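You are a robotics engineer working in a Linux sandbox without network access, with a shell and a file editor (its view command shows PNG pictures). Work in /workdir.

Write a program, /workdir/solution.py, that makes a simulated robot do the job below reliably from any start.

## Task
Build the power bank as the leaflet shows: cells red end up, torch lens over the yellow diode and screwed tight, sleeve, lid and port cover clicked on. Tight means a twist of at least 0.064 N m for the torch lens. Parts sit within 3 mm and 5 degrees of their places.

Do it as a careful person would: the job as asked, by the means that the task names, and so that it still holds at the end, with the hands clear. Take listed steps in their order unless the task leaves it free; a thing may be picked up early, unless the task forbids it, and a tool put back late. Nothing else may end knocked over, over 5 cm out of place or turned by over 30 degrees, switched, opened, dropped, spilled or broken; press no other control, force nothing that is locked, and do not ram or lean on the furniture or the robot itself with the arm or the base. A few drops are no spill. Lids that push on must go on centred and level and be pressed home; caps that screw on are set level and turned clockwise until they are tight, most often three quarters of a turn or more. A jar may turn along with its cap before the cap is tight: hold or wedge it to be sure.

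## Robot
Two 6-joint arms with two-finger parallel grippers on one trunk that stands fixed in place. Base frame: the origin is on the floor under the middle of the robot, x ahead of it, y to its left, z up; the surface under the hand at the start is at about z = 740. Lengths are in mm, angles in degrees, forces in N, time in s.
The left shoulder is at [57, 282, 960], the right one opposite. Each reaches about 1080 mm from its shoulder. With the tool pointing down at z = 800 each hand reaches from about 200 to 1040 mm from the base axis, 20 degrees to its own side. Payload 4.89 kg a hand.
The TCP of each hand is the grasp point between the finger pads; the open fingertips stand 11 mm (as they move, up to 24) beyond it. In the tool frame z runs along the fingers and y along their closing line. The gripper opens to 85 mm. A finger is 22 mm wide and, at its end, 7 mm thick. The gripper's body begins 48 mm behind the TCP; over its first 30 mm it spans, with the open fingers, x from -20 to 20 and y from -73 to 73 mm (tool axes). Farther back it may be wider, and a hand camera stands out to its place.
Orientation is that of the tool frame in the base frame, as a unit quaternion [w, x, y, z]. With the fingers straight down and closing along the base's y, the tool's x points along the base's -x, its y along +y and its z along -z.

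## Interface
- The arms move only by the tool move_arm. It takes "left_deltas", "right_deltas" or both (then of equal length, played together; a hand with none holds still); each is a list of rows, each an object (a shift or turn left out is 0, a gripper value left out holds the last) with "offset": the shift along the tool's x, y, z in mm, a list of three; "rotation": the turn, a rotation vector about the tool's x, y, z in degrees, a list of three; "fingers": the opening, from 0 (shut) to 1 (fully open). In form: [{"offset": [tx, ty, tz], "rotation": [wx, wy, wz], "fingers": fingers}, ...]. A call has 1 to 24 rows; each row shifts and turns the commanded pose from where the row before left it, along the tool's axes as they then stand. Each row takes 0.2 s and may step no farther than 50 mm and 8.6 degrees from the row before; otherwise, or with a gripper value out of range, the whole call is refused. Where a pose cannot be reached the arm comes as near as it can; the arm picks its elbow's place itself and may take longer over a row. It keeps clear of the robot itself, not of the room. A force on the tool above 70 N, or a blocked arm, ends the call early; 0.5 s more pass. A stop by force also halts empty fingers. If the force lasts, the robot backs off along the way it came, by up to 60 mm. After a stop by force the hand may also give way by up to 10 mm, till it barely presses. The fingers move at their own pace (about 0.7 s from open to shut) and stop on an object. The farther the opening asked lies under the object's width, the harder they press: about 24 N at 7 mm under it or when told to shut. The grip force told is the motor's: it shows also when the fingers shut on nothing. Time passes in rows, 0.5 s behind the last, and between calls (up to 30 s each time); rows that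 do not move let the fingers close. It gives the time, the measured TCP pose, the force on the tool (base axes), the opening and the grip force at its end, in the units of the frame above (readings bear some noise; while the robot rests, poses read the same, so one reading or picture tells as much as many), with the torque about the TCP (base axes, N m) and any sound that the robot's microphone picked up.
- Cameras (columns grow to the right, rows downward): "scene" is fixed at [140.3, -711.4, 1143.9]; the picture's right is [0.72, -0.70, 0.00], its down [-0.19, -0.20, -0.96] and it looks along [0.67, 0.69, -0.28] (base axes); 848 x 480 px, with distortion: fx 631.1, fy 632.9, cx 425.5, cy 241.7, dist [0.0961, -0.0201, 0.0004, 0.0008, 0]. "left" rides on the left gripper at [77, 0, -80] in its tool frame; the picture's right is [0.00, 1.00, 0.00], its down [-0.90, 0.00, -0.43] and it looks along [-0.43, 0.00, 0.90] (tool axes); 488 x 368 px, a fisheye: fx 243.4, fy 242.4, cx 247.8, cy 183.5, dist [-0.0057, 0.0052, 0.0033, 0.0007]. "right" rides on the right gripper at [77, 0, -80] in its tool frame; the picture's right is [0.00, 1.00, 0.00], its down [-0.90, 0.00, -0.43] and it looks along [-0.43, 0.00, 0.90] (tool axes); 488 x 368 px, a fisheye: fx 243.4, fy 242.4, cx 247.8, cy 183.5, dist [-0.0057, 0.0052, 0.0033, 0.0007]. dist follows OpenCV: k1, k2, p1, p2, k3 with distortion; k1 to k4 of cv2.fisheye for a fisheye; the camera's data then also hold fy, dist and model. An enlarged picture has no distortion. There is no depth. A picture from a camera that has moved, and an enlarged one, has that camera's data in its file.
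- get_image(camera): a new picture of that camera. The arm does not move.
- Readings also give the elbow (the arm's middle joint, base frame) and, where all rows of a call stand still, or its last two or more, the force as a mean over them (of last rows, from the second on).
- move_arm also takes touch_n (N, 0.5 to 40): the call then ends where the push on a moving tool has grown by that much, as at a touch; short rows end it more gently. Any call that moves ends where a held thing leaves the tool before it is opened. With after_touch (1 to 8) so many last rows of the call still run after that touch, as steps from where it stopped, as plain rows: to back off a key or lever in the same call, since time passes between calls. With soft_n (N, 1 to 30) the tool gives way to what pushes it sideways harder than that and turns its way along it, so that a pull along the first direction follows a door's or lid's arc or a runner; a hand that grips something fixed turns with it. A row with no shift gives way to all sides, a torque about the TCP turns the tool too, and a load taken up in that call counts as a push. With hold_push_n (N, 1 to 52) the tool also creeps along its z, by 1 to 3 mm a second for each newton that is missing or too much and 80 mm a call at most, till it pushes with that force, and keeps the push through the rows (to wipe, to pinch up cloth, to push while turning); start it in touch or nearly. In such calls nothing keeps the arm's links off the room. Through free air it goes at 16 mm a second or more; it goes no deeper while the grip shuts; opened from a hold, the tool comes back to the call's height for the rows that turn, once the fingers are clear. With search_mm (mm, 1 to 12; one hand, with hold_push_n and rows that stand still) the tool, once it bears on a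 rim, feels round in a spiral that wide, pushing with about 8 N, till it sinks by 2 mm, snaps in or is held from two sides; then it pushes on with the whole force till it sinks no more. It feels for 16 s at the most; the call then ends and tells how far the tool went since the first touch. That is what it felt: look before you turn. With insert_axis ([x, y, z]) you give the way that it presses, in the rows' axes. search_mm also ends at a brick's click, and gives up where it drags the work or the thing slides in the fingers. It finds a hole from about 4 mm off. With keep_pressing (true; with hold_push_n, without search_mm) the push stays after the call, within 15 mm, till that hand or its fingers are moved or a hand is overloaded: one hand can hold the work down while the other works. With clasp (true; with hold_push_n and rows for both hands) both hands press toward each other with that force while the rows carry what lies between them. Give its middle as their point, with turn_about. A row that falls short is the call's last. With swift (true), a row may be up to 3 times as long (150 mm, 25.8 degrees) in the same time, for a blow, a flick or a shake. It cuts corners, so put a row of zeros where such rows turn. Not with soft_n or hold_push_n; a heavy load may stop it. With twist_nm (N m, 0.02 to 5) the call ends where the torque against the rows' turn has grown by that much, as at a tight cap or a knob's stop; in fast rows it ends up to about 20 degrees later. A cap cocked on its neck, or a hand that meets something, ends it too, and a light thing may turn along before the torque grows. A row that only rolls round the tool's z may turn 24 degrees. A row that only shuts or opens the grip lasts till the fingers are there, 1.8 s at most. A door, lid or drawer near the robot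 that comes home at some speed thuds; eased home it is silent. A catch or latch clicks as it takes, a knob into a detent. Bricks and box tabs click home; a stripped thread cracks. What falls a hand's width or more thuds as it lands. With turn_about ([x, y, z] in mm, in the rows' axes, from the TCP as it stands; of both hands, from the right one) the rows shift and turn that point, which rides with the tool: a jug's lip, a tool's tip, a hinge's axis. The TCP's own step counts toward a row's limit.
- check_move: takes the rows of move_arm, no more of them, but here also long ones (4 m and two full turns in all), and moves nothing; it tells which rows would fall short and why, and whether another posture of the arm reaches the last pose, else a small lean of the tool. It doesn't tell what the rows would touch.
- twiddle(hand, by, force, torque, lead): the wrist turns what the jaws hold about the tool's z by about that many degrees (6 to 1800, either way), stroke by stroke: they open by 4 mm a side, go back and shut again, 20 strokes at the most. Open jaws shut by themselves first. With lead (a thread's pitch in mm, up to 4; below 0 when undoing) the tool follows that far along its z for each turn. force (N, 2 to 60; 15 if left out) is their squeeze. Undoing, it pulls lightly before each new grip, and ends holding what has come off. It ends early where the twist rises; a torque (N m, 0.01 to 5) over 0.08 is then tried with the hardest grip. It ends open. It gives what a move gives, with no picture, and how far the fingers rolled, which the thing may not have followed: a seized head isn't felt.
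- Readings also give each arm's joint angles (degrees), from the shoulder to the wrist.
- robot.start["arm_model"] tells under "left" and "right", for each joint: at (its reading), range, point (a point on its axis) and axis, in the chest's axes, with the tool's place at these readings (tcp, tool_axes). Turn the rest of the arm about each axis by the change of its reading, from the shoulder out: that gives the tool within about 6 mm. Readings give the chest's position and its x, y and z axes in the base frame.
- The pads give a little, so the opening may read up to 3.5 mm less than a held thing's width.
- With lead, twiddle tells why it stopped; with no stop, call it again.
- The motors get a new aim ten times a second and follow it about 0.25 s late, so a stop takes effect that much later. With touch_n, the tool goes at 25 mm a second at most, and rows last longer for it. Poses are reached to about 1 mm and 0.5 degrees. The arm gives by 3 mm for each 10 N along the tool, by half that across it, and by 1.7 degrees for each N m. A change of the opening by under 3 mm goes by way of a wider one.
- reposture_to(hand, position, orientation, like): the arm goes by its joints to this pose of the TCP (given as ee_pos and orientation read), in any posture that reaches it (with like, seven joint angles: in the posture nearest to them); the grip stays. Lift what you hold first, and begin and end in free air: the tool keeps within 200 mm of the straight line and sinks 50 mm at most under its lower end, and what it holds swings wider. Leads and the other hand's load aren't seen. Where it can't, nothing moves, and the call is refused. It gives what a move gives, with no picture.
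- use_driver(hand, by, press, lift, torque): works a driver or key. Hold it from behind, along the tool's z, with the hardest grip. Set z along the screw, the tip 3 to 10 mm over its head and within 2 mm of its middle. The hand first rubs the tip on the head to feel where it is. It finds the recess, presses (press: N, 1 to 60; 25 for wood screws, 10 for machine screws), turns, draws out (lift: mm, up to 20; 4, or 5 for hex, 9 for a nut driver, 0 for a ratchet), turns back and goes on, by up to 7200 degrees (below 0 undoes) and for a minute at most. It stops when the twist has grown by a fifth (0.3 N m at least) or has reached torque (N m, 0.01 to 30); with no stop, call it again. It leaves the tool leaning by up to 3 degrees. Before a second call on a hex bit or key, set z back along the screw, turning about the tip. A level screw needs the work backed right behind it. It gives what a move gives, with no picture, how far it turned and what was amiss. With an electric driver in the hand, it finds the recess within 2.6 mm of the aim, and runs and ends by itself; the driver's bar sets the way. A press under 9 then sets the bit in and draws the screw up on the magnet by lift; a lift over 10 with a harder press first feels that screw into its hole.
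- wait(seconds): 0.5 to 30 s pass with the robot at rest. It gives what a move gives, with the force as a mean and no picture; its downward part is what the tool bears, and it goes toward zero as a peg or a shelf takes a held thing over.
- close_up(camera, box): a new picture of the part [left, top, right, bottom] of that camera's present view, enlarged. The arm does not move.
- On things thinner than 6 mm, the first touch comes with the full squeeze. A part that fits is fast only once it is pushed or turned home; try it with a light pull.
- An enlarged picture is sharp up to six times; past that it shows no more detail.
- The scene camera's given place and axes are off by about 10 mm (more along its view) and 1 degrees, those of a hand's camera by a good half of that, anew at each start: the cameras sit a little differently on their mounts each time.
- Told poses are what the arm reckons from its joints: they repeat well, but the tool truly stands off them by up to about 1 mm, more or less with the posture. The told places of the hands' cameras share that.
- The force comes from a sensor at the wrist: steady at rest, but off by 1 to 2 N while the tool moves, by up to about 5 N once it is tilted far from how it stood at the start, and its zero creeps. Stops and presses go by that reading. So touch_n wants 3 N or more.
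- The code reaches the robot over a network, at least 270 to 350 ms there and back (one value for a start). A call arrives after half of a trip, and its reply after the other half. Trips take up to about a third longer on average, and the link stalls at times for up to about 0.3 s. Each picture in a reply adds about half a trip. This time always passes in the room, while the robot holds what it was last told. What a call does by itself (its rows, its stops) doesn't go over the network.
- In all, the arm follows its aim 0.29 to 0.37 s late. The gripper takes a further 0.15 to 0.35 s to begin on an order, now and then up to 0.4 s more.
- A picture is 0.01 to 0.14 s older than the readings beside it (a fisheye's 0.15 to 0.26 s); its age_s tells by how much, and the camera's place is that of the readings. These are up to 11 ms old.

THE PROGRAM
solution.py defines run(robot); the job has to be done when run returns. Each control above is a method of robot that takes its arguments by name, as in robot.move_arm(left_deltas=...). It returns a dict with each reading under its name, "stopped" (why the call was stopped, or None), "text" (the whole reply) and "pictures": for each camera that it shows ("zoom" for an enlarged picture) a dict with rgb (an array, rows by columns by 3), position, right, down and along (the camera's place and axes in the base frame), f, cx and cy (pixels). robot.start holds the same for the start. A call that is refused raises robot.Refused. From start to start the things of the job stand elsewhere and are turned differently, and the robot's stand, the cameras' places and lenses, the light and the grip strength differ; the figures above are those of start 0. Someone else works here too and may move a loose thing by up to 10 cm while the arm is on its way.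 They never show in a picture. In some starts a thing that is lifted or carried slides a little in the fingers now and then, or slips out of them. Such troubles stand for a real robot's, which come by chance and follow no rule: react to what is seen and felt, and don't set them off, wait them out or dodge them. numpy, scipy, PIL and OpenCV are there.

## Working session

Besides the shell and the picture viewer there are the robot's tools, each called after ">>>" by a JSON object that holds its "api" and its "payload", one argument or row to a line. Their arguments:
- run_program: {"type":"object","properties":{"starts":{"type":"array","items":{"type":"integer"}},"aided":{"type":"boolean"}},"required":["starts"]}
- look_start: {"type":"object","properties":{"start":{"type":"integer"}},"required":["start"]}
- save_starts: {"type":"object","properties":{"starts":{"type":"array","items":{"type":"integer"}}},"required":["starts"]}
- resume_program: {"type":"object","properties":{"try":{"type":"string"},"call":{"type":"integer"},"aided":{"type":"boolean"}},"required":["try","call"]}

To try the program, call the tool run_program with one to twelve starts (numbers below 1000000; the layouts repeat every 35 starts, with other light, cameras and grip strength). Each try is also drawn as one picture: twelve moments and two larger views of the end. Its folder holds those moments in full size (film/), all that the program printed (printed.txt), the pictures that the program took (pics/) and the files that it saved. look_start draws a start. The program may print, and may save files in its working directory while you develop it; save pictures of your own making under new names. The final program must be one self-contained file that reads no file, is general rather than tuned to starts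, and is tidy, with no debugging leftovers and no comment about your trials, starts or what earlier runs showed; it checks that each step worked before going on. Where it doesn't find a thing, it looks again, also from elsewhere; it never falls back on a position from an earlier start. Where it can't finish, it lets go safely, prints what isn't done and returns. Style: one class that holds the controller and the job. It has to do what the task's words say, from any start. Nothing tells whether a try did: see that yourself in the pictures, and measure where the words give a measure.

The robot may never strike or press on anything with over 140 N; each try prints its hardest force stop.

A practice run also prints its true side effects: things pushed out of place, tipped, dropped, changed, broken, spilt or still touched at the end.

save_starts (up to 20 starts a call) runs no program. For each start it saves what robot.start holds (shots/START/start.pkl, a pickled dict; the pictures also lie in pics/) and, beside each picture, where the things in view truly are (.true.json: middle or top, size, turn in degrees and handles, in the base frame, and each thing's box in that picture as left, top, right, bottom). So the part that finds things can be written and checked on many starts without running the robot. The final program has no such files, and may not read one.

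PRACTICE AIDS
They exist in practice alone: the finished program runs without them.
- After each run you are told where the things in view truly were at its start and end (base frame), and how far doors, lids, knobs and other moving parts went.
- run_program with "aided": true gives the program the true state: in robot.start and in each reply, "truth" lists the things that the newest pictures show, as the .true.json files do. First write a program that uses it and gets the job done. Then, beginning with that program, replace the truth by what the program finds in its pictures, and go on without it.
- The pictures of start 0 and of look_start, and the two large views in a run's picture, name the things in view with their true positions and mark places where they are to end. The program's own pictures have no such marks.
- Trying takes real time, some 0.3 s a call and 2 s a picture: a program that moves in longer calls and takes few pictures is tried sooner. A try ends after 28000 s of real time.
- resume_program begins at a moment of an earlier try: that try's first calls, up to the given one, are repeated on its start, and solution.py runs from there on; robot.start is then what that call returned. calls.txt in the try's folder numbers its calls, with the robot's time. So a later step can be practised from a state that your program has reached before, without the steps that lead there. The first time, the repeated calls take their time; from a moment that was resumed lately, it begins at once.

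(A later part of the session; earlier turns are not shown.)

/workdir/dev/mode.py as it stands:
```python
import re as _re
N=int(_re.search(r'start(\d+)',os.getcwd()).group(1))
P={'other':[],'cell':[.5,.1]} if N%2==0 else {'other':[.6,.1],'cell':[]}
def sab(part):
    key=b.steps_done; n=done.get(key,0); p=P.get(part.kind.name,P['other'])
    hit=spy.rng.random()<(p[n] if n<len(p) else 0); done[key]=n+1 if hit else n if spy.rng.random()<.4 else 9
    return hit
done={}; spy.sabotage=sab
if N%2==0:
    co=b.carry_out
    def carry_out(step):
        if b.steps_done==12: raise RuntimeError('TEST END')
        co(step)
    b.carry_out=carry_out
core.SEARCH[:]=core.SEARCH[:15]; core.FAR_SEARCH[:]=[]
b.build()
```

>>> {"api": "run_program", "payload": {
  "starts": [62,63,64,65,66,67,68,69,70,71,72,73],
  "aided": true
}}

```text
start 62: the program ran to its end; ended at 116 s after 51 calls; force stops 0; side effects: none; picture: runs/057_start62/film.png
truly, at the start (base frame, mm): minus plate middle [810.0, -300.0, 757.0], turned -90.0 degrees; deep cell holder middle [828.0, -145.0, 763.0], turned 111.0 degrees; battery cell middle [795.0, 155.0, 780.0], turned -90.0 degrees; battery cell middle [795.0, 113.0, 780.0], turned -43.0 degrees; battery cell middle [795.0, 71.0, 780.0], turned 4.0 degrees; battery cell middle [795.0, 29.0, 780.0], turned 51.0 degrees; battery cell middle [795.0, -13.0, 780.0], turned 98.0 degrees; battery cell middle [855.0, 155.0, 780.0], turned 145.0 degrees; battery cell middle [855.0, 113.0, 780.0], turned -168.0 degrees; battery cell middle [855.0, 71.0, 780.0], turned -121.0 degrees; battery cell middle [855.0, 29.0, 780.0], turned -74.0 degrees; battery cell middle [855.0, -13.0, 780.0], turned -27.0 degrees; shallow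 cell holder middle [695.0, -41.0, 750.0], turned 53.0 degrees; plus plate middle [892.0, -440.0, 757.0], turned -90.0 degrees; circuit board middle [975.0, -300.0, 760.0], turned -90.0 degrees; case sleeve middle [965.0, 140.0, 785.0], turned -90.0 degrees
truly, at the end (base frame, mm): minus plate middle [810.0, -300.0, 757.0], turned -90.0 degrees; deep cell holder middle [828.0, -145.0, 763.0], turned 111.0 degrees; battery cell middle [795.0, 155.0, 780.0], turned -90.0 degrees; battery cell middle [795.0, 113.0, 780.0], turned -43.0 degrees; battery cell middle [795.0, 71.0, 780.0], turned 4.0 degrees; battery cell middle [795.0, 29.0, 780.0], turned 51.0 degrees; battery cell middle [795.0, -13.0, 780.0], turned 98.0 degrees; battery cell middle [855.0, 155.0, 780.0], turned 145.0 degrees; battery cell middle [855.0, 113.0, 780.0], turned -168.0 degrees; battery cell middle [855.0, 71.0, 780.0], turned -121.0 degrees; battery cell middle [855.0, 29.0, 780.0], turned -74.0 degrees; battery cell middle [855.0, -13.0, 780.0], turned -27.0 degrees; shallow cell holder middle [695.0, -41.0, 750.0], turned 53.0 degrees; plus plate middle [892.0, -440.0, 757.0], turned -90.0 degrees; circuit board middle [975.0, -300.0, 760.0], turned -90.0 degrees; case sleeve middle [965.0, 140.0, 785.0], turned -90.0 degrees
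Traceback (most recent call last):
  File "/workdir/dev/wrap.py", line 107, in main
    mode=open('/workdir/dev/mode.py').read(); env=dict(globals(),b=b,spy=spy); exec(mode,env)
                                                                               ~~~~^^^^^^^^^^
  File "<string>", line 16, in <module>
  File "/workdir/dev/core.py", line 1574, in build
    self.carry_out(step)
    ~~~~~~~~~~~~~~^^^^^^
  File "<string>", line 13, in carry_out
  File "/workdir/dev/wrap.py", line 83, in carry_out
    s.save(); s.say(f'===== STEP {s.steps_done} {step.name} at call {s.robot.n} real {time.time()-s.robot.t0:.0f}'); super().carry_out(step)
    ~~~~~~^^
  File "/workdir/dev/wrap.py", line 81, in save
    os.makedirs('states',exist_ok=True); pickle.dump({k:v for k,v in vars(s).items() if k not in('robot',)},open(f'states/{s.robot.n}.pkl','wb'))
                                         ~~~~~~~~~~~^^^^^^^^^^^^^^^^^^^^^^^^^^^^^^^^^^^^^^^^^^^^^^^^^^^^^^^^^^^^^^^^^^^^^^^^^^^^^^^^^^^^^^^^^^^^^
_pickle.PicklingError: Can't pickle <function carry_out at 0x7f531d43fd80>: attribute lookup carry_out on wrap failed
calls 51 pics 23 real s 314 cpu 53

start 63: the program ran to its end; ended at 1933 s after 577 calls; force stops 0; side effects: none; picture: runs/057_start63/film.png
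truly, at the start (base frame, mm): minus plate middle [760.0, -100.0, 757.0], turned -90.0 degrees; deep cell holder middle [657.0, -76.0, 759.0], turned 45.0 degrees; battery cell middle [745.0, 355.0, 780.0], turned -90.0 degrees; battery cell middle [745.0, 313.0, 780.0], turned -43.0 degrees; battery cell middle [745.0, 271.0, 780.0], turned 4.0 degrees; battery cell middle [745.0, 229.0, 780.0], turned 51.0 degrees; battery cell middle [745.0, 187.0, 780.0], turned 98.0 degrees; battery cell middle [805.0, 355.0, 780.0], turned 145.0 degrees; battery cell middle [805.0, 313.0, 780.0], turned -168.0 degrees; battery cell middle [805.0, 271.0, 780.0], turned -121.0 degrees; battery cell middle [805.0, 229.0, 780.0], turned -74.0 degrees; battery cell middle [805.0, 187.0, 780.0], turned -27.0 degrees; shallow cell holder middle [637.0, 154.0, 750.0], turned 78.0 degrees; plus plate middle [842.0, -240.0, 757.0], turned -90.0 degrees; circuit board middle [925.0, -100.0, 760.0], turned -90.0 degrees; case sleeve middle [915.0, 340.0, 785.0], turned -90.0 degrees
truly, at the end (base frame, mm): minus plate middle [864.0, 55.0, 753.0], turned -91.0 degrees; deep cell holder middle [865.0, 55.0, 769.0], turned 89.0 degrees; battery cell middle [853.0, 12.0, 786.0], turned -114.0 degrees; battery cell middle [854.0, 55.0, 786.0], turned -100.0 degrees; battery cell middle [854.0, 98.0, 786.0], turned 38.0 degrees; battery cell middle [854.0, 34.0, 786.0], turned 133.0 degrees; battery cell middle [854.0, 76.0, 786.0], turned 131.0 degrees; battery cell middle [875.0, 12.0, 786.0], turned -113.0 degrees; shallow cell holder middle [865.0, 55.0, 819.0], turned 89.0 degrees; plus plate middle [865.0, 54.0, 822.0], turned -91.0 degrees; circuit board middle [865.0, 54.0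, 826.0], turned -91.0 degrees; case sleeve middle [865.0, 55.0, 795.0], turned -91.0 degrees; top lid middle [865.0, 55.0, 836.0], turned -91.0 degrees; torch lens middle [865.0, 17.0, 847.0], turned -134.0 degrees; port cover middle [865.0, 82.0, 847.0], turned 97.0 degrees; blue t-shirt middle [712.0, -471.0, 796.0], its own corners (two of the hem, then the upper outer ends) [[650.0, -532.0, 745.0], [698.0, -524.0, 745.0], [831.0, -474.0, 745.0], [714.0, -566.0, 745.0]], the middle of its top edge [779.0, -465.0, 815.0], 11% lying open
(test drop shallow holder 0 )
Trying again: the shallow holder left the fingers.
(test drop plus plate 3 )
Trying again: the plus plate left the fingers.
(test drop circuit board 16 )
Trying again: the circuit board left the fingers.
(test drop lid 12 )
Trying again: the lid left the fingers.
(test drop torch lens 0 )
Trying again: the torch lens left the fingers.
(test drop port cover 4 )
Trying again: the port cover left the fingers.
Stopped: the port cover cannot be gripped where it lies. Not done: port cover.
calls 577 pics 192 real s 2276 cpu 486

start 64: the program ran to its end; ended at 119 s after 51 calls; force stops 0; side effects: none; picture: runs/057_start64/film.png
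truly, at the start (base frame, mm): minus plate middle [760.0, -200.0, 757.0], turned -90.0 degrees; deep cell holder middle [642.0, -105.0, 755.0], turned 60.0 degrees; battery cell middle [745.0, 255.0, 780.0], turned -90.0 degrees; battery cell middle [745.0, 213.0, 780.0], turned -43.0 degrees; battery cell middle [745.0, 171.0, 780.0], turned 4.0 degrees; battery cell middle [745.0, 129.0, 780.0], turned 51.0 degrees; battery cell middle [745.0, 87.0, 780.0], turned 98.0 degrees; battery cell middle [805.0, 255.0, 780.0], turned 145.0 degrees; battery cell middle [805.0, 213.0, 780.0], turned -168.0 degrees; battery cell middle [805.0, 171.0, 780.0], turned -121.0 degrees; battery cell middle [805.0, 129.0, 780.0], turned -74.0 degrees; battery cell middle [805.0, 87.0, 780.0], turned -27.0 degrees; shallow cell holder middle [693.0, 5.0, 756.0], turned -170.0 degrees; plus plate middle [842.0, -340.0, 757.0], turned -90.0 degrees; circuit board middle [925.0, -200.0, 760.0], turned -90.0 degrees; case sleeve middle [915.0, 240.0, 785.0], turned -90.0 degrees
truly, at the end (base frame, mm): minus plate middle [760.0, -200.0, 757.0], turned -90.0 degrees; deep cell holder middle [642.0, -105.0, 755.0], turned 60.0 degrees; battery cell middle [745.0, 255.0, 780.0], turned -90.0 degrees; battery cell middle [745.0, 213.0, 780.0], turned -43.0 degrees; battery cell middle [745.0, 171.0, 780.0], turned 4.0 degrees; battery cell middle [745.0, 129.0, 780.0], turned 51.0 degrees; battery cell middle [745.0, 87.0, 780.0], turned 98.0 degrees; battery cell middle [805.0, 255.0, 780.0], turned 145.0 degrees; battery cell middle [805.0, 213.0, 780.0], turned -168.0 degrees; battery cell middle [805.0, 171.0, 780.0], turned -121.0 degrees; battery cell middle [805.0, 129.0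, 780.0], turned -74.0 degrees; battery cell middle [805.0, 87.0, 780.0], turned -27.0 degrees; shallow cell holder middle [693.0, 5.0, 756.0], turned -170.0 degrees; plus plate middle [842.0, -340.0, 757.0], turned -90.0 degrees; circuit board middle [925.0, -200.0, 760.0], turned -90.0 degrees; case sleeve middle [915.0, 240.0, 785.0], turned -90.0 degrees
Traceback (most recent call last):
  File "/workdir/dev/wrap.py", line 107, in main
    mode=open('/workdir/dev/mode.py').read(); env=dict(globals(),b=b,spy=spy); exec(mode,env)
                                                                               ~~~~^^^^^^^^^^
  File "<string>", line 16, in <module>
  File "/workdir/dev/core.py", line 1574, in build
    self.carry_out(step)
    ~~~~~~~~~~~~~~^^^^^^
  File "<string>", line 13, in carry_out
  File "/workdir/dev/wrap.py", line 83, in carry_out
    s.save(); s.say(f'===== STEP {s.steps_done} {step.name} at call {s.robot.n} real {time.time()-s.robot.t0:.0f}'); super().carry_out(step)
    ~~~~~~^^
  File "/workdir/dev/wrap.py", line 81, in save
    os.makedirs('states',exist_ok=True); pickle.dump({k:v for k,v in vars(s).items() if k not in('robot',)},open(f'states/{s.robot.n}.pkl','wb'))
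                                         ~~~~~~~~~~~^^^^^^^^^^^^^^^^^^^^^^^^^^^^^^^^^^^^^^^^^^^^^^^^^^^^^^^^^^^^^^^^^^^^^^^^^^^^^^^^^^^^^^^^^^^^^
_pickle.PicklingError: Can't pickle <function carry_out at 0x7fcab043e840>: attribute lookup carry_out on wrap failed
calls 51 pics 23 real s 334 cpu 53

start 65: the program ran to its end; ended at 1817 s after 557 calls; force stops 0; side effects: none; picture: runs/057_start65/film.png
truly, at the start (base frame, mm): minus plate middle [760.0, -150.0, 757.0], turned -90.0 degrees; deep cell holder middle [651.0, -70.0, 759.0], turned -146.0 degrees; battery cell middle [745.0, 305.0, 780.0], turned -90.0 degrees; battery cell middle [745.0, 263.0, 780.0], turned -43.0 degrees; battery cell middle [745.0, 221.0, 780.0], turned 4.0 degrees; battery cell middle [745.0, 179.0, 780.0], turned 51.0 degrees; battery cell middle [745.0, 137.0, 780.0], turned 98.0 degrees; battery cell middle [805.0, 305.0, 780.0], turned 145.0 degrees; battery cell middle [805.0, 263.0, 780.0], turned -168.0 degrees; battery cell middle [805.0, 221.0, 780.0], turned -121.0 degrees; battery cell middle [805.0, 179.0, 780.0], turned -74.0 degrees; battery cell middle [805.0, 137.0, 780.0], turned -27.0 degrees; shallow cell holder middle [842.0, -150.0, 758.0], turned -90.0 degrees; plus plate middle [842.0, -290.0, 757.0], turned -90.0 degrees; circuit board middle [925.0, -150.0, 760.0], turned -90.0 degrees; case sleeve middle [915.0, 290.0, 785.0], turned -90.0 degrees
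truly, at the end (base frame, mm): minus plate middle [865.0, 5.0, 753.0], turned -89.0 degrees; deep cell holder middle [864.0, 5.0, 769.0], turned -90.0 degrees; battery cell middle [853.0, -38.0, 786.0], turned -105.0 degrees; battery cell middle [854.0, 4.0, 786.0], turned -95.0 degrees; battery cell middle [854.0, 48.0, 786.0], turned 37.0 degrees; battery cell middle [875.0, -17.0, 786.0], turned 75.0 degrees; battery cell middle [875.0, 26.0, 786.0], turned 119.0 degrees; battery cell middle [853.0, -17.0, 786.0], turned 133.0 degrees; battery cell middle [854.0, 26.0, 786.0], turned -142.0 degrees; battery cell middle [874.0, -38.0, 786.0], turned -111.0 degrees; battery cell middle [875.0, 5.0, 786.0], turned -65.0 degrees; battery cell middle [875.0, 48.0, 786.0], turned -14.0 degrees; shallow cell holder middle [864.0, 5.0, 819.0], turned -91.0 degrees; plus plate middle [864.0, 5.0, 822.0], turned -90.0 degrees; circuit board middle [864.0, 4.0, 826.0], turned -91.0 degrees; case sleeve middle [864.0, 5.0, 795.0], turned 89.0 degrees
(test drop minus plate 1 )
Trying again: the minus plate left the fingers.
(test drop deep holder 1 )
Trying again: the deep holder did not go in.
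Trying again: the deep holder could not be reached.
(test drop shallow holder 1 )
Trying again: the shallow holder left the fingers.
(test drop plus plate 2 )
Trying again: the plus plate left the fingers.
(test drop sleeve 22 )
Trying again: the sleeve left the fingers.
(test drop lid 7 )
Trying again: the lid left the fingers.
(test drop torch lens 20 )
Trying again: the torch lens left the fingers.
Trying again: the torch lens could not be reached.
Stopped: the torch lens cannot be gripped where it lies. Not done: torch lens, port cover.
calls 557 pics 171 real s 2309 cpu 550

start 66: the program ran to its end; ended at 117 s after 51 calls; force stops 0; side effects: none; picture: runs/057_start66/film.png
truly, at the start (base frame, mm): minus plate middle [810.0, -250.0, 757.0], turned -90.0 degrees; deep cell holder middle [783.0, -117.0, 763.0], turned 64.0 degrees; battery cell middle [795.0, 205.0, 780.0], turned -90.0 degrees; battery cell middle [795.0, 163.0, 780.0], turned -43.0 degrees; battery cell middle [795.0, 121.0, 780.0], turned 4.0 degrees; battery cell middle [795.0, 79.0, 780.0], turned 51.0 degrees; battery cell middle [795.0, 37.0, 780.0], turned 98.0 degrees; battery cell middle [855.0, 205.0, 780.0], turned 145.0 degrees; battery cell middle [855.0, 163.0, 780.0], turned -168.0 degrees; battery cell middle [855.0, 121.0, 780.0], turned -121.0 degrees; battery cell middle [855.0, 79.0, 780.0], turned -74.0 degrees; battery cell middle [855.0, 37.0, 780.0], turned -27.0 degrees; shallow cell holder middle [753.0, -365.0, 758.0], turned 150.0 degrees; plus plate middle [892.0, -390.0, 757.0], turned -90.0 degrees; circuit board middle [975.0, -250.0, 760.0], turned -90.0 degrees; case sleeve middle [965.0, 190.0, 785.0], turned -90.0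 degrees
truly, at the end (base frame, mm): minus plate middle [810.0, -250.0, 757.0], turned -90.0 degrees; deep cell holder middle [783.0, -117.0, 763.0], turned 64.0 degrees; battery cell middle [795.0, 205.0, 780.0], turned -90.0 degrees; battery cell middle [795.0, 163.0, 780.0], turned -43.0 degrees; battery cell middle [795.0, 121.0, 780.0], turned 4.0 degrees; battery cell middle [795.0, 79.0, 780.0], turned 51.0 degrees; battery cell middle [795.0, 37.0, 780.0], turned 98.0 degrees; battery cell middle [855.0, 205.0, 780.0], turned 145.0 degrees; battery cell middle [855.0, 163.0, 780.0], turned -168.0 degrees; battery cell middle [855.0, 121.0, 780.0], turned -121.0 degrees; battery cell middle [855.0, 79.0, 780.0], turned -74.0 degrees; battery cell middle [855.0, 37.0, 780.0], turned -27.0 degrees; shallow cell holder middle [753.0, -365.0, 758.0], turned 150.0 degrees; plus plate middle [892.0, -390.0, 757.0], turned -90.0 degrees; circuit board middle [975.0, -250.0, 760.0], turned -90.0 degrees; case sleeve middle [965.0, 190.0, 785.0], turned -90.0 degrees
Traceback (most recent call last):
  File "/workdir/dev/wrap.py", line 107, in main
    mode=open('/workdir/dev/mode.py').read(); env=dict(globals(),b=b,spy=spy); exec(mode,env)
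                                                                               ~~~~^^^^^^^^^^
  File "<string>", line 16, in <module>
  File "/workdir/dev/core.py", line 1574, in build
    self.carry_out(step)
    ~~~~~~~~~~~~~~^^^^^^
  File "<string>", line 13, in carry_out
  File "/workdir/dev/wrap.py", line 83, in carry_out
    s.save(); s.say(f'===== STEP {s.steps_done} {step.name} at call {s.robot.n} real {time.time()-s.robot.t0:.0f}'); super().carry_out(step)
    ~~~~~~^^
  File "/workdir/dev/wrap.py", line 81, in save
    os.makedirs('states',exist_ok=True); pickle.dump({k:v for k,v in vars(s).items() if k not in('robot',)},open(f'states/{s.robot.n}.pkl','wb'))
                                         ~~~~~~~~~~~^^^^^^^^^^^^^^^^^^^^^^^^^^^^^^^^^^^^^^^^^^^^^^^^^^^^^^^^^^^^^^^^^^^^^^^^^^^^^^^^^^^^^^^^^^^^^
_pickle.PicklingError: Can't pickle <function carry_out at 0x7f3692a3e840>: attribute lookup carry_out on wrap failed
calls 51 pics 23 real s 309 cpu 53

start 67: the program ran to its end; ended at 1734 s after 492 calls; force stops 0; side effects: none; picture: runs/057_start67/film.png
truly, at the start (base frame, mm): minus plate middle [760.0, -200.0, 757.0], turned -90.0 degrees; deep cell holder middle [724.0, -330.0, 763.0], turned 13.0 degrees; battery cell middle [745.0, 255.0, 780.0], turned -90.0 degrees; battery cell middle [745.0, 213.0, 780.0], turned -43.0 degrees; battery cell middle [745.0, 171.0, 780.0], turned 4.0 degrees; battery cell middle [745.0, 129.0, 780.0], turned 51.0 degrees; battery cell middle [745.0, 87.0, 780.0], turned 98.0 degrees; battery cell middle [805.0, 255.0, 780.0], turned 145.0 degrees; battery cell middle [805.0, 213.0, 780.0], turned -168.0 degrees; battery cell middle [805.0, 171.0, 780.0], turned -121.0 degrees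; battery cell middle [805.0, 129.0, 780.0], turned -74.0 degrees; battery cell middle [837.0, 67.0, 780.0], turned -89.0 degrees; shallow cell holder middle [672.0, -58.0, 754.0], turned 106.0 degrees; plus plate middle [842.0, -340.0, 757.0], turned -90.0 degrees; circuit board middle [925.0, -200.0, 760.0], turned -90.0 degrees; case sleeve middle [915.0, 240.0, 785.0], turned -90.0 degrees
truly, at the end (base frame, mm): minus plate middle [865.0, -44.0, 753.0], turned -91.0 degrees; deep cell holder middle [865.0, -45.0, 769.0], turned 89.0 degrees; battery cell middle [853.0, -87.0, 786.0], turned -120.0 degrees; battery cell middle [854.0, -45.0, 786.0], turned -26.0 degrees; battery cell middle [855.0, -2.0, 786.0], turned -19.0 degrees; battery cell middle [875.0, -67.0, 786.0], turned 31.0 degrees; battery cell middle [876.0, -24.0, 786.0], turned 89.0 degrees; battery cell middle [854.0, -66.0, 786.0], turned 116.0 degrees; battery cell middle [855.0, -23.0, 786.0], turned -154.0 degrees; battery cell middle [875.0, -88.0, 786.0], turned -156.0 degrees; battery cell middle [875.0, -45.0, 786.0], turned -113.0 degrees; battery cell middle [876.0, -2.0, 786.0], turned -113.0 degrees; shallow cell holder middle [865.0, -45.0, 819.0], turned 89.0 degrees; plus plate middle [865.0, -45.0, 822.0], turned -91.0 degrees; circuit board middle [865.0, -45.0, 826.0], turned -91.0 degrees; case sleeve middle [865.0, -45.0, 795.0], turned 89.0 degrees
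(test drop deep holder 1 )
Trying again: the deep holder left the fingers.
(test drop circuit board 1 )
Trying again: the circuit board left the fingers.
(test drop sleeve 14 )
Trying again: the sleeve left the fingers.
(test drop lid 17 )
Trying again: the lid left the fingers.
(test drop torch lens 3 )
Trying again: the torch lens left the fingers.
(test drop port cover 19 )
Trying again: the port cover left the fingers.
The power bank is built.
calls 492 pics 151 real s 2286 cpu 521

start 68: the program ran to its end; ended at 119 s after 51 calls; force stops 0; side effects: none; picture: runs/057_start68/film.png
truly, at the start (base frame, mm): minus plate middle [760.0, -250.0, 757.0], turned -90.0 degrees; deep cell holder middle [665.0, -140.0, 755.0], turned 73.0 degrees; battery cell middle [745.0, 205.0, 780.0], turned -90.0 degrees; battery cell middle [745.0, 163.0, 780.0], turned -43.0 degrees; battery cell middle [745.0, 121.0, 780.0], turned 4.0 degrees; battery cell middle [745.0, 79.0, 780.0], turned 51.0 degrees; battery cell middle [745.0, 37.0, 780.0], turned 98.0 degrees; battery cell middle [805.0, 205.0, 780.0], turned 145.0 degrees; battery cell middle [805.0, 163.0, 780.0], turned -168.0 degrees; battery cell middle [805.0, 121.0, 780.0], turned -121.0 degrees; battery cell middle [805.0, 79.0, 780.0], turned -74.0 degrees; battery cell middle [805.0, 37.0, 780.0], turned -27.0 degrees; shallow cell holder middle [616.0, -345.0, 750.0], turned 81.0 degrees; plus plate middle [842.0, -390.0, 757.0], turned -90.0 degrees; circuit board middle [925.0, -250.0, 760.0], turned -90.0 degrees; case sleeve middle [915.0, 190.0, 785.0], turned -90.0 degrees
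truly, at the end (base frame, mm): minus plate middle [760.0, -250.0, 757.0], turned -90.0 degrees; deep cell holder middle [665.0, -140.0, 755.0], turned 73.0 degrees; battery cell middle [745.0, 205.0, 780.0], turned -90.0 degrees; battery cell middle [745.0, 163.0, 780.0], turned -43.0 degrees; battery cell middle [745.0, 121.0, 780.0], turned 4.0 degrees; battery cell middle [745.0, 79.0, 780.0], turned 51.0 degrees; battery cell middle [745.0, 37.0, 780.0], turned 98.0 degrees; battery cell middle [805.0, 205.0, 780.0], turned 145.0 degrees; battery cell middle [805.0, 163.0, 780.0], turned -168.0 degrees; battery cell middle [805.0, 121.0, 780.0], turned -121.0 degrees; battery cell middle [805.0, 79.0, 780.0], turned -74.0 degrees; battery cell middle [805.0, 37.0, 780.0], turned -27.0 degrees; shallow cell holder middle [616.0, -345.0, 750.0], turned 81.0 degrees; plus plate middle [842.0, -390.0, 757.0], turned -90.0 degrees; circuit board middle [925.0, -250.0, 760.0], turned -90.0 degrees; case sleeve middle [915.0, 190.0, 785.0], turned -90.0 degrees
Traceback (most recent call last):
  File "/workdir/dev/wrap.py", line 107, in main
    mode=open('/workdir/dev/mode.py').read(); env=dict(globals(),b=b,spy=spy); exec(mode,env)
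                                                                               ~~~~^^^^^^^^^^
  File "<string>", line 16, in <module>
  File "/workdir/dev/core.py", line 1574, in build
    self.carry_out(step)
    ~~~~~~~~~~~~~~^^^^^^
  File "<string>", line 13, in carry_out
  File "/workdir/dev/wrap.py", line 83, in carry_out
    s.save(); s.say(f'===== STEP {s.steps_done} {step.name} at call {s.robot.n} real {time.time()-s.robot.t0:.0f}'); super().carry_out(step)
    ~~~~~~^^
  File "/workdir/dev/wrap.py", line 81, in save
    os.makedirs('states',exist_ok=True); pickle.dump({k:v for k,v in vars(s).items() if k not in('robot',)},open(f'states/{s.robot.n}.pkl','wb'))
                                         ~~~~~~~~~~~^^^^^^^^^^^^^^^^^^^^^^^^^^^^^^^^^^^^^^^^^^^^^^^^^^^^^^^^^^^^^^^^^^^^^^^^^^^^^^^^^^^^^^^^^^^^^
_pickle.PicklingError: Can't pickle <function carry_out at 0x7fae77b42840>: attribute lookup carry_out on wrap failed
calls 51 pics 23 real s 357 cpu 52

start 69: the program ran to its end; ended at 1737 s after 496 calls; force stops 0; side effects: none; picture: runs/057_start69/film.png
truly, at the start (base frame, mm): minus plate middle [760.0, -200.0, 757.0], turned -90.0 degrees; deep cell holder middle [675.0, -370.0, 760.0], turned 19.0 degrees; battery cell middle [745.0, 255.0, 780.0], turned -90.0 degrees; battery cell middle [745.0, 213.0, 780.0], turned -43.0 degrees; battery cell middle [745.0, 171.0, 780.0], turned 4.0 degrees; battery cell middle [745.0, 129.0, 780.0], turned 51.0 degrees; battery cell middle [745.0, 87.0, 780.0], turned 98.0 degrees; battery cell middle [805.0, 255.0, 780.0], turned 145.0 degrees; battery cell middle [805.0, 213.0, 780.0], turned -168.0 degrees; battery cell middle [805.0, 171.0, 780.0], turned -121.0 degrees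; battery cell middle [805.0, 129.0, 780.0], turned -74.0 degrees; battery cell middle [805.0, 87.0, 780.0], turned -27.0 degrees; shallow cell holder middle [647.0, -203.0, 750.0], turned -95.0 degrees; plus plate middle [842.0, -340.0, 757.0], turned -90.0 degrees; circuit board middle [925.0, -200.0, 760.0], turned -90.0 degrees; case sleeve middle [915.0, 240.0, 785.0], turned -90.0 degrees
truly, at the end (base frame, mm): minus plate middle [864.0, -45.0, 753.0], turned -90.0 degrees; deep cell holder middle [865.0, -45.0, 769.0], turned 89.0 degrees; battery cell middle [854.0, -66.0, 786.0], turned -105.0 degrees; battery cell middle [854.0, -23.0, 786.0], turned -11.0 degrees; battery cell middle [854.0, -88.0, 786.0], turned 137.0 degrees; battery cell middle [875.0, -66.0, 786.0], turned 31.0 degrees; battery cell middle [876.0, -23.0, 786.0], turned 91.0 degrees; battery cell middle [854.0, -45.0, 786.0], turned 133.0 degrees; battery cell middle [855.0, -2.0, 786.0], turned -139.0 degrees; battery cell middle [875.0, -88.0, 786.0], turned -155.0 degrees; battery cell middle [875.0, -45.0, 786.0], turned -113.0 degrees; battery cell middle [876.0, -2.0, 786.0], turned -47.0 degrees; shallow cell holder middle [680.0, -61.0, 750.0], turned -92.0 degrees; plus plate middle [842.0, -340.0, 757.0], turned -90.0 degrees; circuit board middle [925.0, -200.0, 760.0], turned -90.0 degrees; case sleeve middle [915.0, 240.0, 785.0], turned -90.0 degrees
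(test drop minus plate 3 )
Trying again: the minus plate left the fingers.
(test drop deep holder 21 )
Trying again: the deep holder left the fingers.
(test drop deep holder 8 )
Trying again: the deep holder left the fingers.
Trying again: the deep holder left the fingers.
Trying again: the cell left the fingers.
(test drop shallow holder 5 )
Trying again: the shallow holder left the fingers.
Stopped: the shallow holder cannot be gripped where it lies. Not done: shallow holder, plus plate, circuit board, sleeve, lid, torch lens, port cover.
calls 496 pics 184 real s 2119 cpu 630

start 70: the program ran to its end; ended at 112 s after 51 calls; force stops 0; side effects: none; picture: runs/057_start70/film.png
truly, at the start (base frame, mm): minus plate middle [760.0, -200.0, 757.0], turned -90.0 degrees; deep cell holder middle [755.0, -356.0, 763.0], turned -87.0 degrees; battery cell middle [745.0, 255.0, 780.0], turned -90.0 degrees; battery cell middle [745.0, 213.0, 780.0], turned -43.0 degrees; battery cell middle [745.0, 171.0, 780.0], turned 4.0 degrees; battery cell middle [745.0, 129.0, 780.0], turned 51.0 degrees; battery cell middle [745.0, 87.0, 780.0], turned 98.0 degrees; battery cell middle [805.0, 255.0, 780.0], turned 145.0 degrees; battery cell middle [805.0, 213.0, 780.0], turned -168.0 degrees; battery cell middle [805.0, 171.0, 780.0], turned -121.0 degrees; battery cell middle [805.0, 129.0, 780.0], turned -74.0 degrees; battery cell middle [805.0, 87.0, 780.0], turned -27.0 degrees; shallow cell holder middle [634.0, -77.0, 750.0], turned 63.0 degrees; plus plate middle [842.0, -340.0, 757.0], turned -90.0 degrees; circuit board middle [925.0, -200.0, 760.0], turned -90.0 degrees; case sleeve middle [915.0, 240.0, 785.0], turned -90.0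 degrees
truly, at the end (base frame, mm): minus plate middle [760.0, -200.0, 757.0], turned -90.0 degrees; deep cell holder middle [755.0, -356.0, 763.0], turned -87.0 degrees; battery cell middle [745.0, 255.0, 780.0], turned -90.0 degrees; battery cell middle [745.0, 213.0, 780.0], turned -43.0 degrees; battery cell middle [745.0, 171.0, 780.0], turned 4.0 degrees; battery cell middle [745.0, 129.0, 780.0], turned 51.0 degrees; battery cell middle [745.0, 87.0, 780.0], turned 98.0 degrees; battery cell middle [805.0, 255.0, 780.0], turned 145.0 degrees; battery cell middle [805.0, 213.0, 780.0], turned -168.0 degrees; battery cell middle [805.0, 171.0, 780.0], turned -121.0 degrees; battery cell middle [805.0, 129.0, 780.0], turned -74.0 degrees; battery cell middle [805.0, 87.0, 780.0], turned -27.0 degrees; shallow cell holder middle [634.0, -77.0, 750.0], turned 63.0 degrees; plus plate middle [842.0, -340.0, 757.0], turned -90.0 degrees; circuit board middle [925.0, -200.0, 760.0], turned -90.0 degrees; case sleeve middle [915.0, 240.0, 785.0], turned -90.0 degrees
Traceback (most recent call last):
  File "/workdir/dev/wrap.py", line 107, in main
    mode=open('/workdir/dev/mode.py').read(); env=dict(globals(),b=b,spy=spy); exec(mode,env)
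                                                                               ~~~~^^^^^^^^^^
  File "<string>", line 16, in <module>
  File "/workdir/dev/core.py", line 1574, in build
    self.carry_out(step)
    ~~~~~~~~~~~~~~^^^^^^
  File "<string>", line 13, in carry_out
  File "/workdir/dev/wrap.py", line 83, in carry_out
    s.save(); s.say(f'===== STEP {s.steps_done} {step.name} at call {s.robot.n} real {time.time()-s.robot.t0:.0f}'); super().carry_out(step)
    ~~~~~~^^
  File "/workdir/dev/wrap.py", line 81, in save
    os.makedirs('states',exist_ok=True); pickle.dump({k:v for k,v in vars(s).items() if k not in('robot',)},open(f'states/{s.robot.n}.pkl','wb'))
                                         ~~~~~~~~~~~^^^^^^^^^^^^^^^^^^^^^^^^^^^^^^^^^^^^^^^^^^^^^^^^^^^^^^^^^^^^^^^^^^^^^^^^^^^^^^^^^^^^^^^^^^^^^
_pickle.PicklingError: Can't pickle <function carry_out at 0x7f2465742840>: attribute lookup carry_out on wrap failed
calls 51 pics 23 real s 346 cpu 53

start 71: the program ran to its end; ended at 2791 s after 977 calls; force stops 0; side effects: none; picture: runs/057_start71/film.png
truly, at the start (base frame, mm): minus plate middle [760.0, -200.0, 757.0], turned -90.0 degrees; deep cell holder middle [760.0, -340.0, 763.0], turned -90.0 degrees; battery cell middle [745.0, 255.0, 780.0], turned -90.0 degrees; battery cell middle [745.0, 213.0, 780.0], turned -43.0 degrees; battery cell middle [745.0, 171.0, 780.0], turned 4.0 degrees; battery cell middle [745.0, 129.0, 780.0], turned 51.0 degrees; battery cell middle [745.0, 87.0, 780.0], turned 98.0 degrees; battery cell middle [805.0, 255.0, 780.0], turned 145.0 degrees; battery cell middle [805.0, 213.0, 780.0], turned -168.0 degrees; battery cell middle [805.0, 171.0, 780.0], turned -121.0 degrees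; battery cell middle [805.0, 129.0, 780.0], turned -74.0 degrees; battery cell middle [805.0, 87.0, 780.0], turned -27.0 degrees; shallow cell holder middle [652.0, 51.0, 754.0], turned -174.0 degrees; plus plate middle [842.0, -340.0, 757.0], turned -90.0 degrees; circuit board middle [925.0, -200.0, 760.0], turned -90.0 degrees; case sleeve middle [915.0, 240.0, 785.0], turned -90.0 degrees
truly, at the end (base frame, mm): minus plate middle [867.0, -45.0, 753.0], turned -90.0 degrees; deep cell holder middle [866.0, -46.0, 769.0], turned -90.0 degrees; battery cell middle [855.0, -89.0, 786.0], turned -120.0 degrees; battery cell middle [855.0, -46.0, 786.0], turned -25.0 degrees; battery cell middle [856.0, -3.0, 786.0], turned -4.0 degrees; battery cell middle [877.0, -67.0, 786.0], turned 28.0 degrees; battery cell middle [877.0, -24.0, 786.0], turned 89.0 degrees; battery cell middle [856.0, -67.0, 786.0], turned 119.0 degrees; battery cell middle [856.0, -24.0, 786.0], turned -156.0 degrees; battery cell middle [877.0, -88.0, 786.0], turned -155.0 degrees; battery cell middle [877.0, -45.0, 786.0], turned -114.0 degrees; battery cell middle [877.0, -2.0, 786.0], turned -49.0 degrees; shallow cell holder middle [866.0, -46.0, 819.0], turned -91.0 degrees; plus plate middle [866.0, -46.0, 822.0], turned -91.0 degrees; circuit board middle [631.0, -174.0, 743.0], turned 30.0 degrees; case sleeve middle [915.0, 240.0, 785.0], turned -90.0 degrees
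(test drop deep holder 6 )
Trying again: the deep holder left the fingers.
Trying again: the cell left the fingers.
(test drop shallow holder 15 )
Trying again: the shallow holder left the fingers.
Trying again: the plus plate left the fingers.
(test drop circuit board 10 )
Trying again: the circuit board left the fingers.
Trying again: the circuit board was not seen in the fingers.
Trying again: the circuit board did not go in.
Trying again: the circuit board did not go in.
Trying again: the circuit board was not seen in the fingers.
Trying again: the circuit board did not go in.
Trying again: the circuit board was not seen in the fingers.
Trying again: the circuit board did not go in.
Trying again: the circuit board was not seen in the fingers.
Trying again: the circuit board did not go in.
Trying again: the circuit board did not go in.
Trying again: the circuit board did not go in.
Trying again: the circuit board did not go in.
Trying again: the circuit board left the fingers.
Trying again: the circuit board was not seen to sit right.
Stopped: the circuit board could not be fitted. Not done: circuit board, sleeve, lid, torch lens, port cover.
calls 977 pics 240 real s 3217 cpu 445

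start 72: the program ran to its end; ended at 117 s after 51 calls; force stops 0; side effects: none; picture: runs/057_start72/film.png
truly, at the start (base frame, mm): minus plate middle [760.0, -300.0, 757.0], turned -90.0 degrees; deep cell holder middle [735.0, -431.0, 763.0], turned 86.0 degrees; battery cell middle [756.0, 202.0, 780.0], turned 3.0 degrees; battery cell middle [745.0, 113.0, 780.0], turned -43.0 degrees; battery cell middle [745.0, 71.0, 780.0], turned 4.0 degrees; battery cell middle [745.0, 29.0, 780.0], turned 51.0 degrees; battery cell middle [745.0, -13.0, 780.0], turned 98.0 degrees; battery cell middle [805.0, 155.0, 780.0], turned 145.0 degrees; battery cell middle [805.0, 113.0, 780.0], turned -168.0 degrees; battery cell middle [805.0, 71.0, 780.0], turned -121.0 degrees; battery cell middle [805.0, 29.0, 780.0], turned -74.0 degrees; battery cell middle [849.0, -38.0, 780.0], turned 87.0 degrees; shallow cell holder middle [728.0, -164.0, 758.0], turned 160.0 degrees; plus plate middle [842.0, -440.0, 757.0], turned -90.0 degrees; circuit board middle [925.0, -300.0, 760.0], turned -90.0 degrees; case sleeve middle [915.0, 140.0, 785.0], turned -90.0 degrees
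truly, at the end (base frame, mm): minus plate middle [760.0, -300.0, 757.0], turned -90.0 degrees; deep cell holder middle [735.0, -431.0, 763.0], turned 86.0 degrees; battery cell middle [756.0, 202.0, 780.0], turned 3.0 degrees; battery cell middle [745.0, 113.0, 780.0], turned -43.0 degrees; battery cell middle [745.0, 71.0, 780.0], turned 4.0 degrees; battery cell middle [745.0, 29.0, 780.0], turned 51.0 degrees; battery cell middle [745.0, -13.0, 780.0], turned 98.0 degrees; battery cell middle [805.0, 155.0, 780.0], turned 145.0 degrees; battery cell middle [805.0, 113.0, 780.0], turned -168.0 degrees; battery cell middle [805.0, 71.0, 780.0], turned -121.0 degrees; battery cell middle [805.0, 29.0, 780.0], turned -74.0 degrees; battery cell middle [849.0, -38.0, 780.0], turned 87.0 degrees; shallow cell holder middle [728.0, -164.0, 758.0], turned 160.0 degrees; plus plate middle [842.0, -440.0, 757.0], turned -90.0 degrees; circuit board middle [925.0, -300.0, 760.0], turned -90.0 degrees; case sleeve middle [915.0, 140.0, 785.0], turned -90.0 degrees
Traceback (most recent call last):
  File "/workdir/dev/wrap.py", line 107, in main
    mode=open('/workdir/dev/mode.py').read(); env=dict(globals(),b=b,spy=spy); exec(mode,env)
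                                                                               ~~~~^^^^^^^^^^
  File "<string>", line 16, in <module>
  File "/workdir/dev/core.py", line 1574, in build
    self.carry_out(step)
    ~~~~~~~~~~~~~~^^^^^^
  File "<string>", line 13, in carry_out
  File "/workdir/dev/wrap.py", line 83, in carry_out
    s.save(); s.say(f'===== STEP {s.steps_done} {step.name} at call {s.robot.n} real {time.time()-s.robot.t0:.0f}'); super().carry_out(step)
    ~~~~~~^^
  File "/workdir/dev/wrap.py", line 81, in save
    os.makedirs('states',exist_ok=True); pickle.dump({k:v for k,v in vars(s).items() if k not in('robot',)},open(f'states/{s.robot.n}.pkl','wb'))
                                         ~~~~~~~~~~~^^^^^^^^^^^^^^^^^^^^^^^^^^^^^^^^^^^^^^^^^^^^^^^^^^^^^^^^^^^^^^^^^^^^^^^^^^^^^^^^^^^^^^^^^^^^^
_pickle.PicklingError: Can't pickle <function carry_out at 0x7f129a53a840>: attribute lookup carry_out on wrap failed
calls 51 pics 23 real s 345 cpu 51

start 73: the program ran to its end; ended at 2092 s after 673 calls; force stops 0; side effects: none; picture: runs/057_start73/film.png
truly, at the start (base frame, mm): minus plate middle [760.0, -150.0, 757.0], turned -90.0 degrees; deep cell holder middle [732.0, -280.0, 763.0], turned 108.0 degrees; battery cell middle [745.0, 305.0, 780.0], turned -90.0 degrees; battery cell middle [745.0, 263.0, 780.0], turned -43.0 degrees; battery cell middle [745.0, 221.0, 780.0], turned 4.0 degrees; battery cell middle [745.0, 179.0, 780.0], turned 51.0 degrees; battery cell middle [745.0, 137.0, 780.0], turned 98.0 degrees; battery cell middle [805.0, 305.0, 780.0], turned 145.0 degrees; battery cell middle [805.0, 263.0, 780.0], turned -168.0 degrees; battery cell middle [805.0, 221.0, 780.0], turned -121.0 degrees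; battery cell middle [805.0, 179.0, 780.0], turned -74.0 degrees; battery cell middle [805.0, 137.0, 780.0], turned -27.0 degrees; shallow cell holder middle [647.0, -116.0, 750.0], turned 101.0 degrees; plus plate middle [842.0, -290.0, 757.0], turned -90.0 degrees; circuit board middle [925.0, -150.0, 760.0], turned -90.0 degrees; case sleeve middle [915.0, 290.0, 785.0], turned -90.0 degrees
truly, at the end (base frame, mm): minus plate middle [855.0, 5.0, 753.0], turned -91.0 degrees; deep cell holder middle [855.0, 4.0, 769.0], turned 89.0 degrees; battery cell middle [843.0, -39.0, 786.0], turned -106.0 degrees; battery cell middle [844.0, 4.0, 786.0], turned -101.0 degrees; battery cell middle [845.0, 48.0, 786.0], turned 39.0 degrees; battery cell middle [865.0, -17.0, 786.0], turned 76.0 degrees; battery cell middle [866.0, 25.0, 786.0], turned 120.0 degrees; battery cell middle [843.0, -17.0, 786.0], turned 132.0 degrees; battery cell middle [845.0, 26.0, 786.0], turned -140.0 degrees; battery cell middle [864.0, -39.0, 786.0], turned -111.0 degrees; battery cell middle [866.0, 4.0, 786.0], turned -71.0 degrees; battery cell middle [867.0, 47.0, 786.0], turned -22.0 degrees; shallow cell holder middle [855.0, 4.0, 819.0], turned 88.0 degrees; plus plate middle [844.0, -290.0, 769.0], turned -91.0 degrees; circuit board middle [912.0, -151.0, 760.0], turned -91.0 degrees; case sleeve middle [912.0, 289.0, 785.0], turned -91.0 degrees
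(test drop minus plate 10 )
Trying again: the minus plate left the fingers.
Trying again: the minus plate was not caught.
(test drop deep holder 17 )
Trying again: the deep holder left the fingers.
(test drop shallow holder 11 )
Trying again: the shallow holder left the fingers.
(test drop shallow holder 5 )
Trying again: the shallow holder left the fingers.
Trying again: the plus plate was not caught.
Trying again: the plus plate was not where it had been seen.
Stopped: the plus plate was not found. Not done: plus plate, circuit board, sleeve, lid, torch lens, port cover.
calls 673 pics 265 real s 2415 cpu 633
```

```bash
cd /workdir; cp dev/mode.py dev/mode_drops2.py; sed -n '/STEP 18/,$p' runs/057_start63/log.txt | grep -v "visit>" | cut -c1-250 | tail -22; echo; sed -n '/STEP 17/,$p' runs/057_start65/log.txt | grep -v "visit>" | cut -c1-250 | tail -32; echo;  sed -n '/STEP 12/,$p' runs/057_start69/log.txt | grep -v "visit>" | cut -c1-250 | tail -28
```

```text
536 t1754/2077 r fit>travel n9 at [857.7, 82.7, 883.6] F [1.0, 0.7, -0.9] Tz -0.04 w 12.0  
537 pic#174 right insert>measure_hold>look
    measure port cover [863.72  82.86 852.86] yaw -0.3 tilt 0.2 d [-0.68  0.31 -0.15] [-0.06 -0.03  0.51] sc 0.93 
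    DROPPED port cover row 4
539 t1759/2081 r fit>insert>zero_force n5 at [858.6, 81.3, 878.5] F [1.1, 0.5, -0.6] Tz -0.05 w 0.0 test drop 
    TROUBLE the port cover left the fingers
    SEARCH port cover 3 [  19. -138.    0.]
    candidates ['[980. -50. 755.] tilt 53 sc 1.00', '[962. -41. 779.] tilt 53 sc 1.00']
    INSPECT port cover pics 176 from [980.13 -50.06 754.59] -> False [997.28 -29.48 749.08] yaw 88.4 tilt 11.8 sc 0.55 vis 0.97 (0, 50) False  14s
    INSPECT port cover pics 181 from [961.82 -41.23 779.15] -> False [997.73 -28.43 748.83] yaw -92.1 tilt 14.3 sc 0.53 vis 1.00 (0, 50) False  10s
    candidates ['[1038.   15.  764.] tilt 12 sc 0.86', '[1024.   -4.  789.] tilt 13 sc 0.82']
    INSPECT port cover pics 187 from [1038.23   15.18  763.75] -> True [1032.12   27.63  757.3 ] yaw 52.0 tilt 48.6 sc 0.71 vis 0.73 (0, 50) [1032.12   27.63  757.3 ] yaw 52.0 tilt 48.6  7s
    SEARCH END missing 0
    attempt at call 575
    plan fit port cover [1032.12   27.63  757.3 ] yaw 52.0 tilt 48.6 0.0s None
    plan aside0 port cover [1032.12   27.63  757.3 ] yaw 52.0 tilt 48.6 0.8s None
    plan aside45 port cover [1032.12   27.63  757.3 ] yaw 52.0 tilt 48.6 1.6s None
    plan aside126 port cover [1032.12   27.63  757.3 ] yaw 52.0 tilt 48.6 1.6s None
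    plan aside90 port cover [1032.12   27.63  757.3 ] yaw 52.0 tilt 48.6 4.4s None
    TROUBLE the port cover cannot be gripped where it lies
576 t1927/2274 r withdraw>travel n5 at [459.8, -400.1, 1019.8] F [-0.1, 0.5, -0.3] Tz 0.0 w 85.2  
577 t1933/2276 l withdraw>travel n22 at [459.8, 399.5, 1019.8] F [1.0, -0.8, 0.7] Tz 0.0 w 84.8  

    plan aside45 torch lens [1008.18 -175.4   745.27] yaw -0.7 tilt 62.4 0.5s right cost 32.6 grasp [-20.73   0.     8.83] tilt 82 open 41.0 rolls -7 16
496 t1582/2034 r rearrange>pick>travel n22 at [1006.6, -175.0, 855.0] F [-0.5, -0.1, 0.3] Tz 0.01 w 41.2  
497 pic#147 right pick>glance>look
    glance True moved [ 0.14 -0.04  0.46] [-0.02 -1.4   0.01] sc 0.76 
498 t1587/2037 r rearrange>pick>lower n21 at [1006.5, -174.9, 802.7] F [-0.2, -0.2, -0.5] Tz 0.01 w 41.2 TOUCH 
499 t1588/2037 r rearrange>pick>lower n3 at [1005.5, -175.4, 800.8] F [-0.6, -0.8, 0.6] Tz 0.05 w 41.2  
500 t1590/2038 r rearrange>pick>lower n9 at [1006.0, -175.1, 799.2] F [-0.5, -0.5, -0.2] Tz 0.02 w 41.2 TOUCH 
501 t1592/2039 r rearrange>pick>lower n3 at [1006.6, -175.2, 796.7] F [-0.4, 0.1, 0.4] Tz -0.01 w 41.2  
502 t1593/2040 r rearrange>pick>lower n7 at [1006.5, -175.3, 796.0] F [-0.7, 0.4, -0.2] Tz -0.03 w 41.2 TOUCH 
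503 t1595/2041 r rearrange>pick>lower n3 at [1006.4, -174.9, 794.5] F [-1.0, -0.1, 0.7] Tz 0.02 w 41.2  
504 t1597/2042 r rearrange>pick>lower n7 at [1005.3, -175.8, 792.2] F [-0.5, -0.3, -0.2] Tz 0.05 w 41.2 TOUCH 
505 t1598/2043 r rearrange>pick>lower n3 at [1005.2, -175.8, 791.9] F [-1.6, -0.5, 2.6] Tz 0.04 w 41.2  
506 t1600/2044 r pick>lower>ease n5 at [1005.3, -175.6, 793.2] F [-1.0, -0.3, 0.7] Tz 0.0 w 41.2  
    lowered False off [-0.79 -0.18 25.21] [-0.1  -0.08  0.09] slack 27
    TROUBLE the torch lens could not be reached
    SEARCH torch lens 3 [ 145. -180.    0.]
    candidates ['[1064. -175.  737.] tilt 63 sc 1.00', '[1012. -117.  766.] tilt 60 sc 0.93']
    INSPECT torch lens pics 149 from [1063.77 -174.56  736.99] -> False [1033.61 -197.24  775.04] yaw 89.3 tilt 81.3 sc 0.47 vis 1.00 (50, 120) False  9s
    INSPECT torch lens pics 154 from [1012.16 -117.25  766.19] -> False [1023.9  -148.48  755.87] yaw -2.5 tilt 112.1 sc 0.58 vis 1.00 (50, 120) False  11s
    candidates ['[1048. -188.  758.] tilt 78 sc 0.95', '[1048. -189.  758.] tilt 102 sc 0.95']
    INSPECT torch lens pics 160 from [1047.97 -188.47  758.29] -> False [1041.63 -196.28  784.55] yaw 103.2 tilt 80.8 sc 0.50 vis 1.00 (50, 120) False  9s
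    candidates ['[1010. -156.  770.] tilt 61 sc 0.95', '[1008. -132.  770.] tilt 119 sc 0.95']
    INSPECT torch lens pics 166 from [1009.74 -156.45  770.3 ] -> True [1014.22 -174.98  745.11] yaw 5.2 tilt 61.8 sc 0.75 vis 1.00 (50, 120) [1014.22 -174.98  745.11] yaw -0.1 tilt 61.8  11s
    SEARCH END missing 0
    attempt at call 555
    plan aside0 torch lens [1014.22 -174.98  745.11] yaw -0.1 tilt 61.8 0.2s None
    plan aside45 torch lens [1014.22 -174.98  745.11] yaw -0.1 tilt 61.8 0.6s None
    plan aside90 torch lens [1014.22 -174.98  745.11] yaw -0.1 tilt 61.8 1.8s None
    plan aside90 torch lens [1014.22 -174.98  745.11] yaw -0.1 tilt 61.8 0.4s None
    TROUBLE the torch lens cannot be gripped where it lies
556 t1814/2308 r withdraw>travel n19 at [459.7, -398.7, 1020.5] F [0.1, 0.8, 0.3] Tz 0.0 w 85.1  
557 t1816/2309 l withdraw>travel n5 at [459.1, 399.1, 1019.2] F [0.3, 0.5, 0.1] Tz 0.05 w 85.1  

467 t1603/1962 r rearrange>push>lower n7 at [671.0, -191.2, 765.3] F [-0.3, -0.9, 0.1] Tz 0.01 w 0.0 TOUCH 
    lowered True off [-0.64  0.17  1.9 ] [-0.15  0.02 -0.19] slack 242
468 t1607/1965 r rearrange>push n12 at [670.9, -158.2, 765.5] F [0.1, -1.3, -0.5] Tz 0.0 w 0.0  
469 t1608/1966 r rearrange>push n2 at [671.1, -162.3, 769.5] F [-0.2, -1.1, -0.9] Tz 0.01 w 0.0  
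    INSPECT shallow holder pics 174 from [677.96 -96.28 745.75] -> True [678.78 -91.02 740.16] yaw 89.3 tilt 0.3 sc 0.99 vis 1.00 (0, 50) [678.8  -91.04 740.  ] yaw 89.3 tilt 0.0 | mid [678.8 -91.  745.8] true [679.0, -91.0, 750.0] -91.0 0 25s
    attempt at call 479
    plan fit shallow holder [678.8  -91.04 740.  ] yaw 89.3 tilt 0.0 0.6s None
    plan aside0 shallow holder [678.8  -91.04 740.  ] yaw 89.3 tilt 0.0 1.6s None
    plan aside45 shallow holder [678.8  -91.04 740.  ] yaw 89.3 tilt 0.0 1.6s None
    plan aside90 shallow holder [678.8  -91.04 740.  ] yaw 89.3 tilt 0.0 0.5s None
    plan aside90 shallow holder [678.8  -91.04 740.  ] yaw 89.3 tilt 0.0 0.0s None
480 t1665/2025 r rearrange>push>travel n22 at [670.3, -160.9, 855.2] F [-0.2, -0.7, -0.6] Tz 0.02 w 0.0  
481 t1670/2028 r rearrange>push>lower n21 at [670.6, -160.8, 769.0] F [0.0, -0.8, -0.6] Tz 0.02 w 0.0  
    lowered True off [0.15 0.15 0.6 ] [0.16 0.15 0.04] slack 232
482 t1673/2030 r rearrange>push>lower n7 at [670.7, -160.8, 765.5] F [0.1, -1.4, 0.1] Tz 0.02 w 0.0 TOUCH 
    lowered True off [0.25 0.15 2.1 ] [0.16 0.02 0.04] slack 232
483 t1676/2032 r rearrange>push n12 at [670.6, -128.0, 765.6] F [-0.3, -1.7, -0.3] Tz -0.01 w 0.0  
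484 t1678/2033 r rearrange>push n2 at [670.6, -131.4, 769.3] F [-0.2, -1.1, -0.8] Tz 0.0 w 0.0  
    INSPECT shallow holder pics 179 from [679.08 -66.04 745.75] -> True [680.18 -61.02 740.54] yaw 87.9 tilt 0.6 sc 1.00 vis 1.00 (0, 50) [680.23 -61.05 740.  ] yaw 87.9 tilt 0.0 | mid [680.2 -61.1 745.8] true [680.0, -61.0, 750.0] -92.0 0 28s
    attempt at call 494
    plan fit shallow holder [680.23 -61.05 740.  ] yaw 87.9 tilt 0.0 0.7s None
    plan aside0 shallow holder [680.23 -61.05 740.  ] yaw 87.9 tilt 0.0 1.9s None
    plan aside45 shallow holder [680.23 -61.05 740.  ] yaw 87.9 tilt 0.0 2.1s None
    plan aside90 shallow holder [680.23 -61.05 740.  ] yaw 87.9 tilt 0.0 0.6s None
    plan aside90 shallow holder [680.23 -61.05 740.  ] yaw 87.9 tilt 0.0 0.1s None
    TROUBLE the shallow holder cannot be gripped where it lies
495 t1734/2117 r withdraw>travel n21 at [459.3, -400.0, 1018.7] F [0.0, -0.7, -1.2] Tz 0.02 w 85.3  
496 t1736/2119 l withdraw>travel n5 at [459.9, 399.5, 1019.4] F [-0.3, -0.6, -0.3] Tz -0.02 w 32.0  
```

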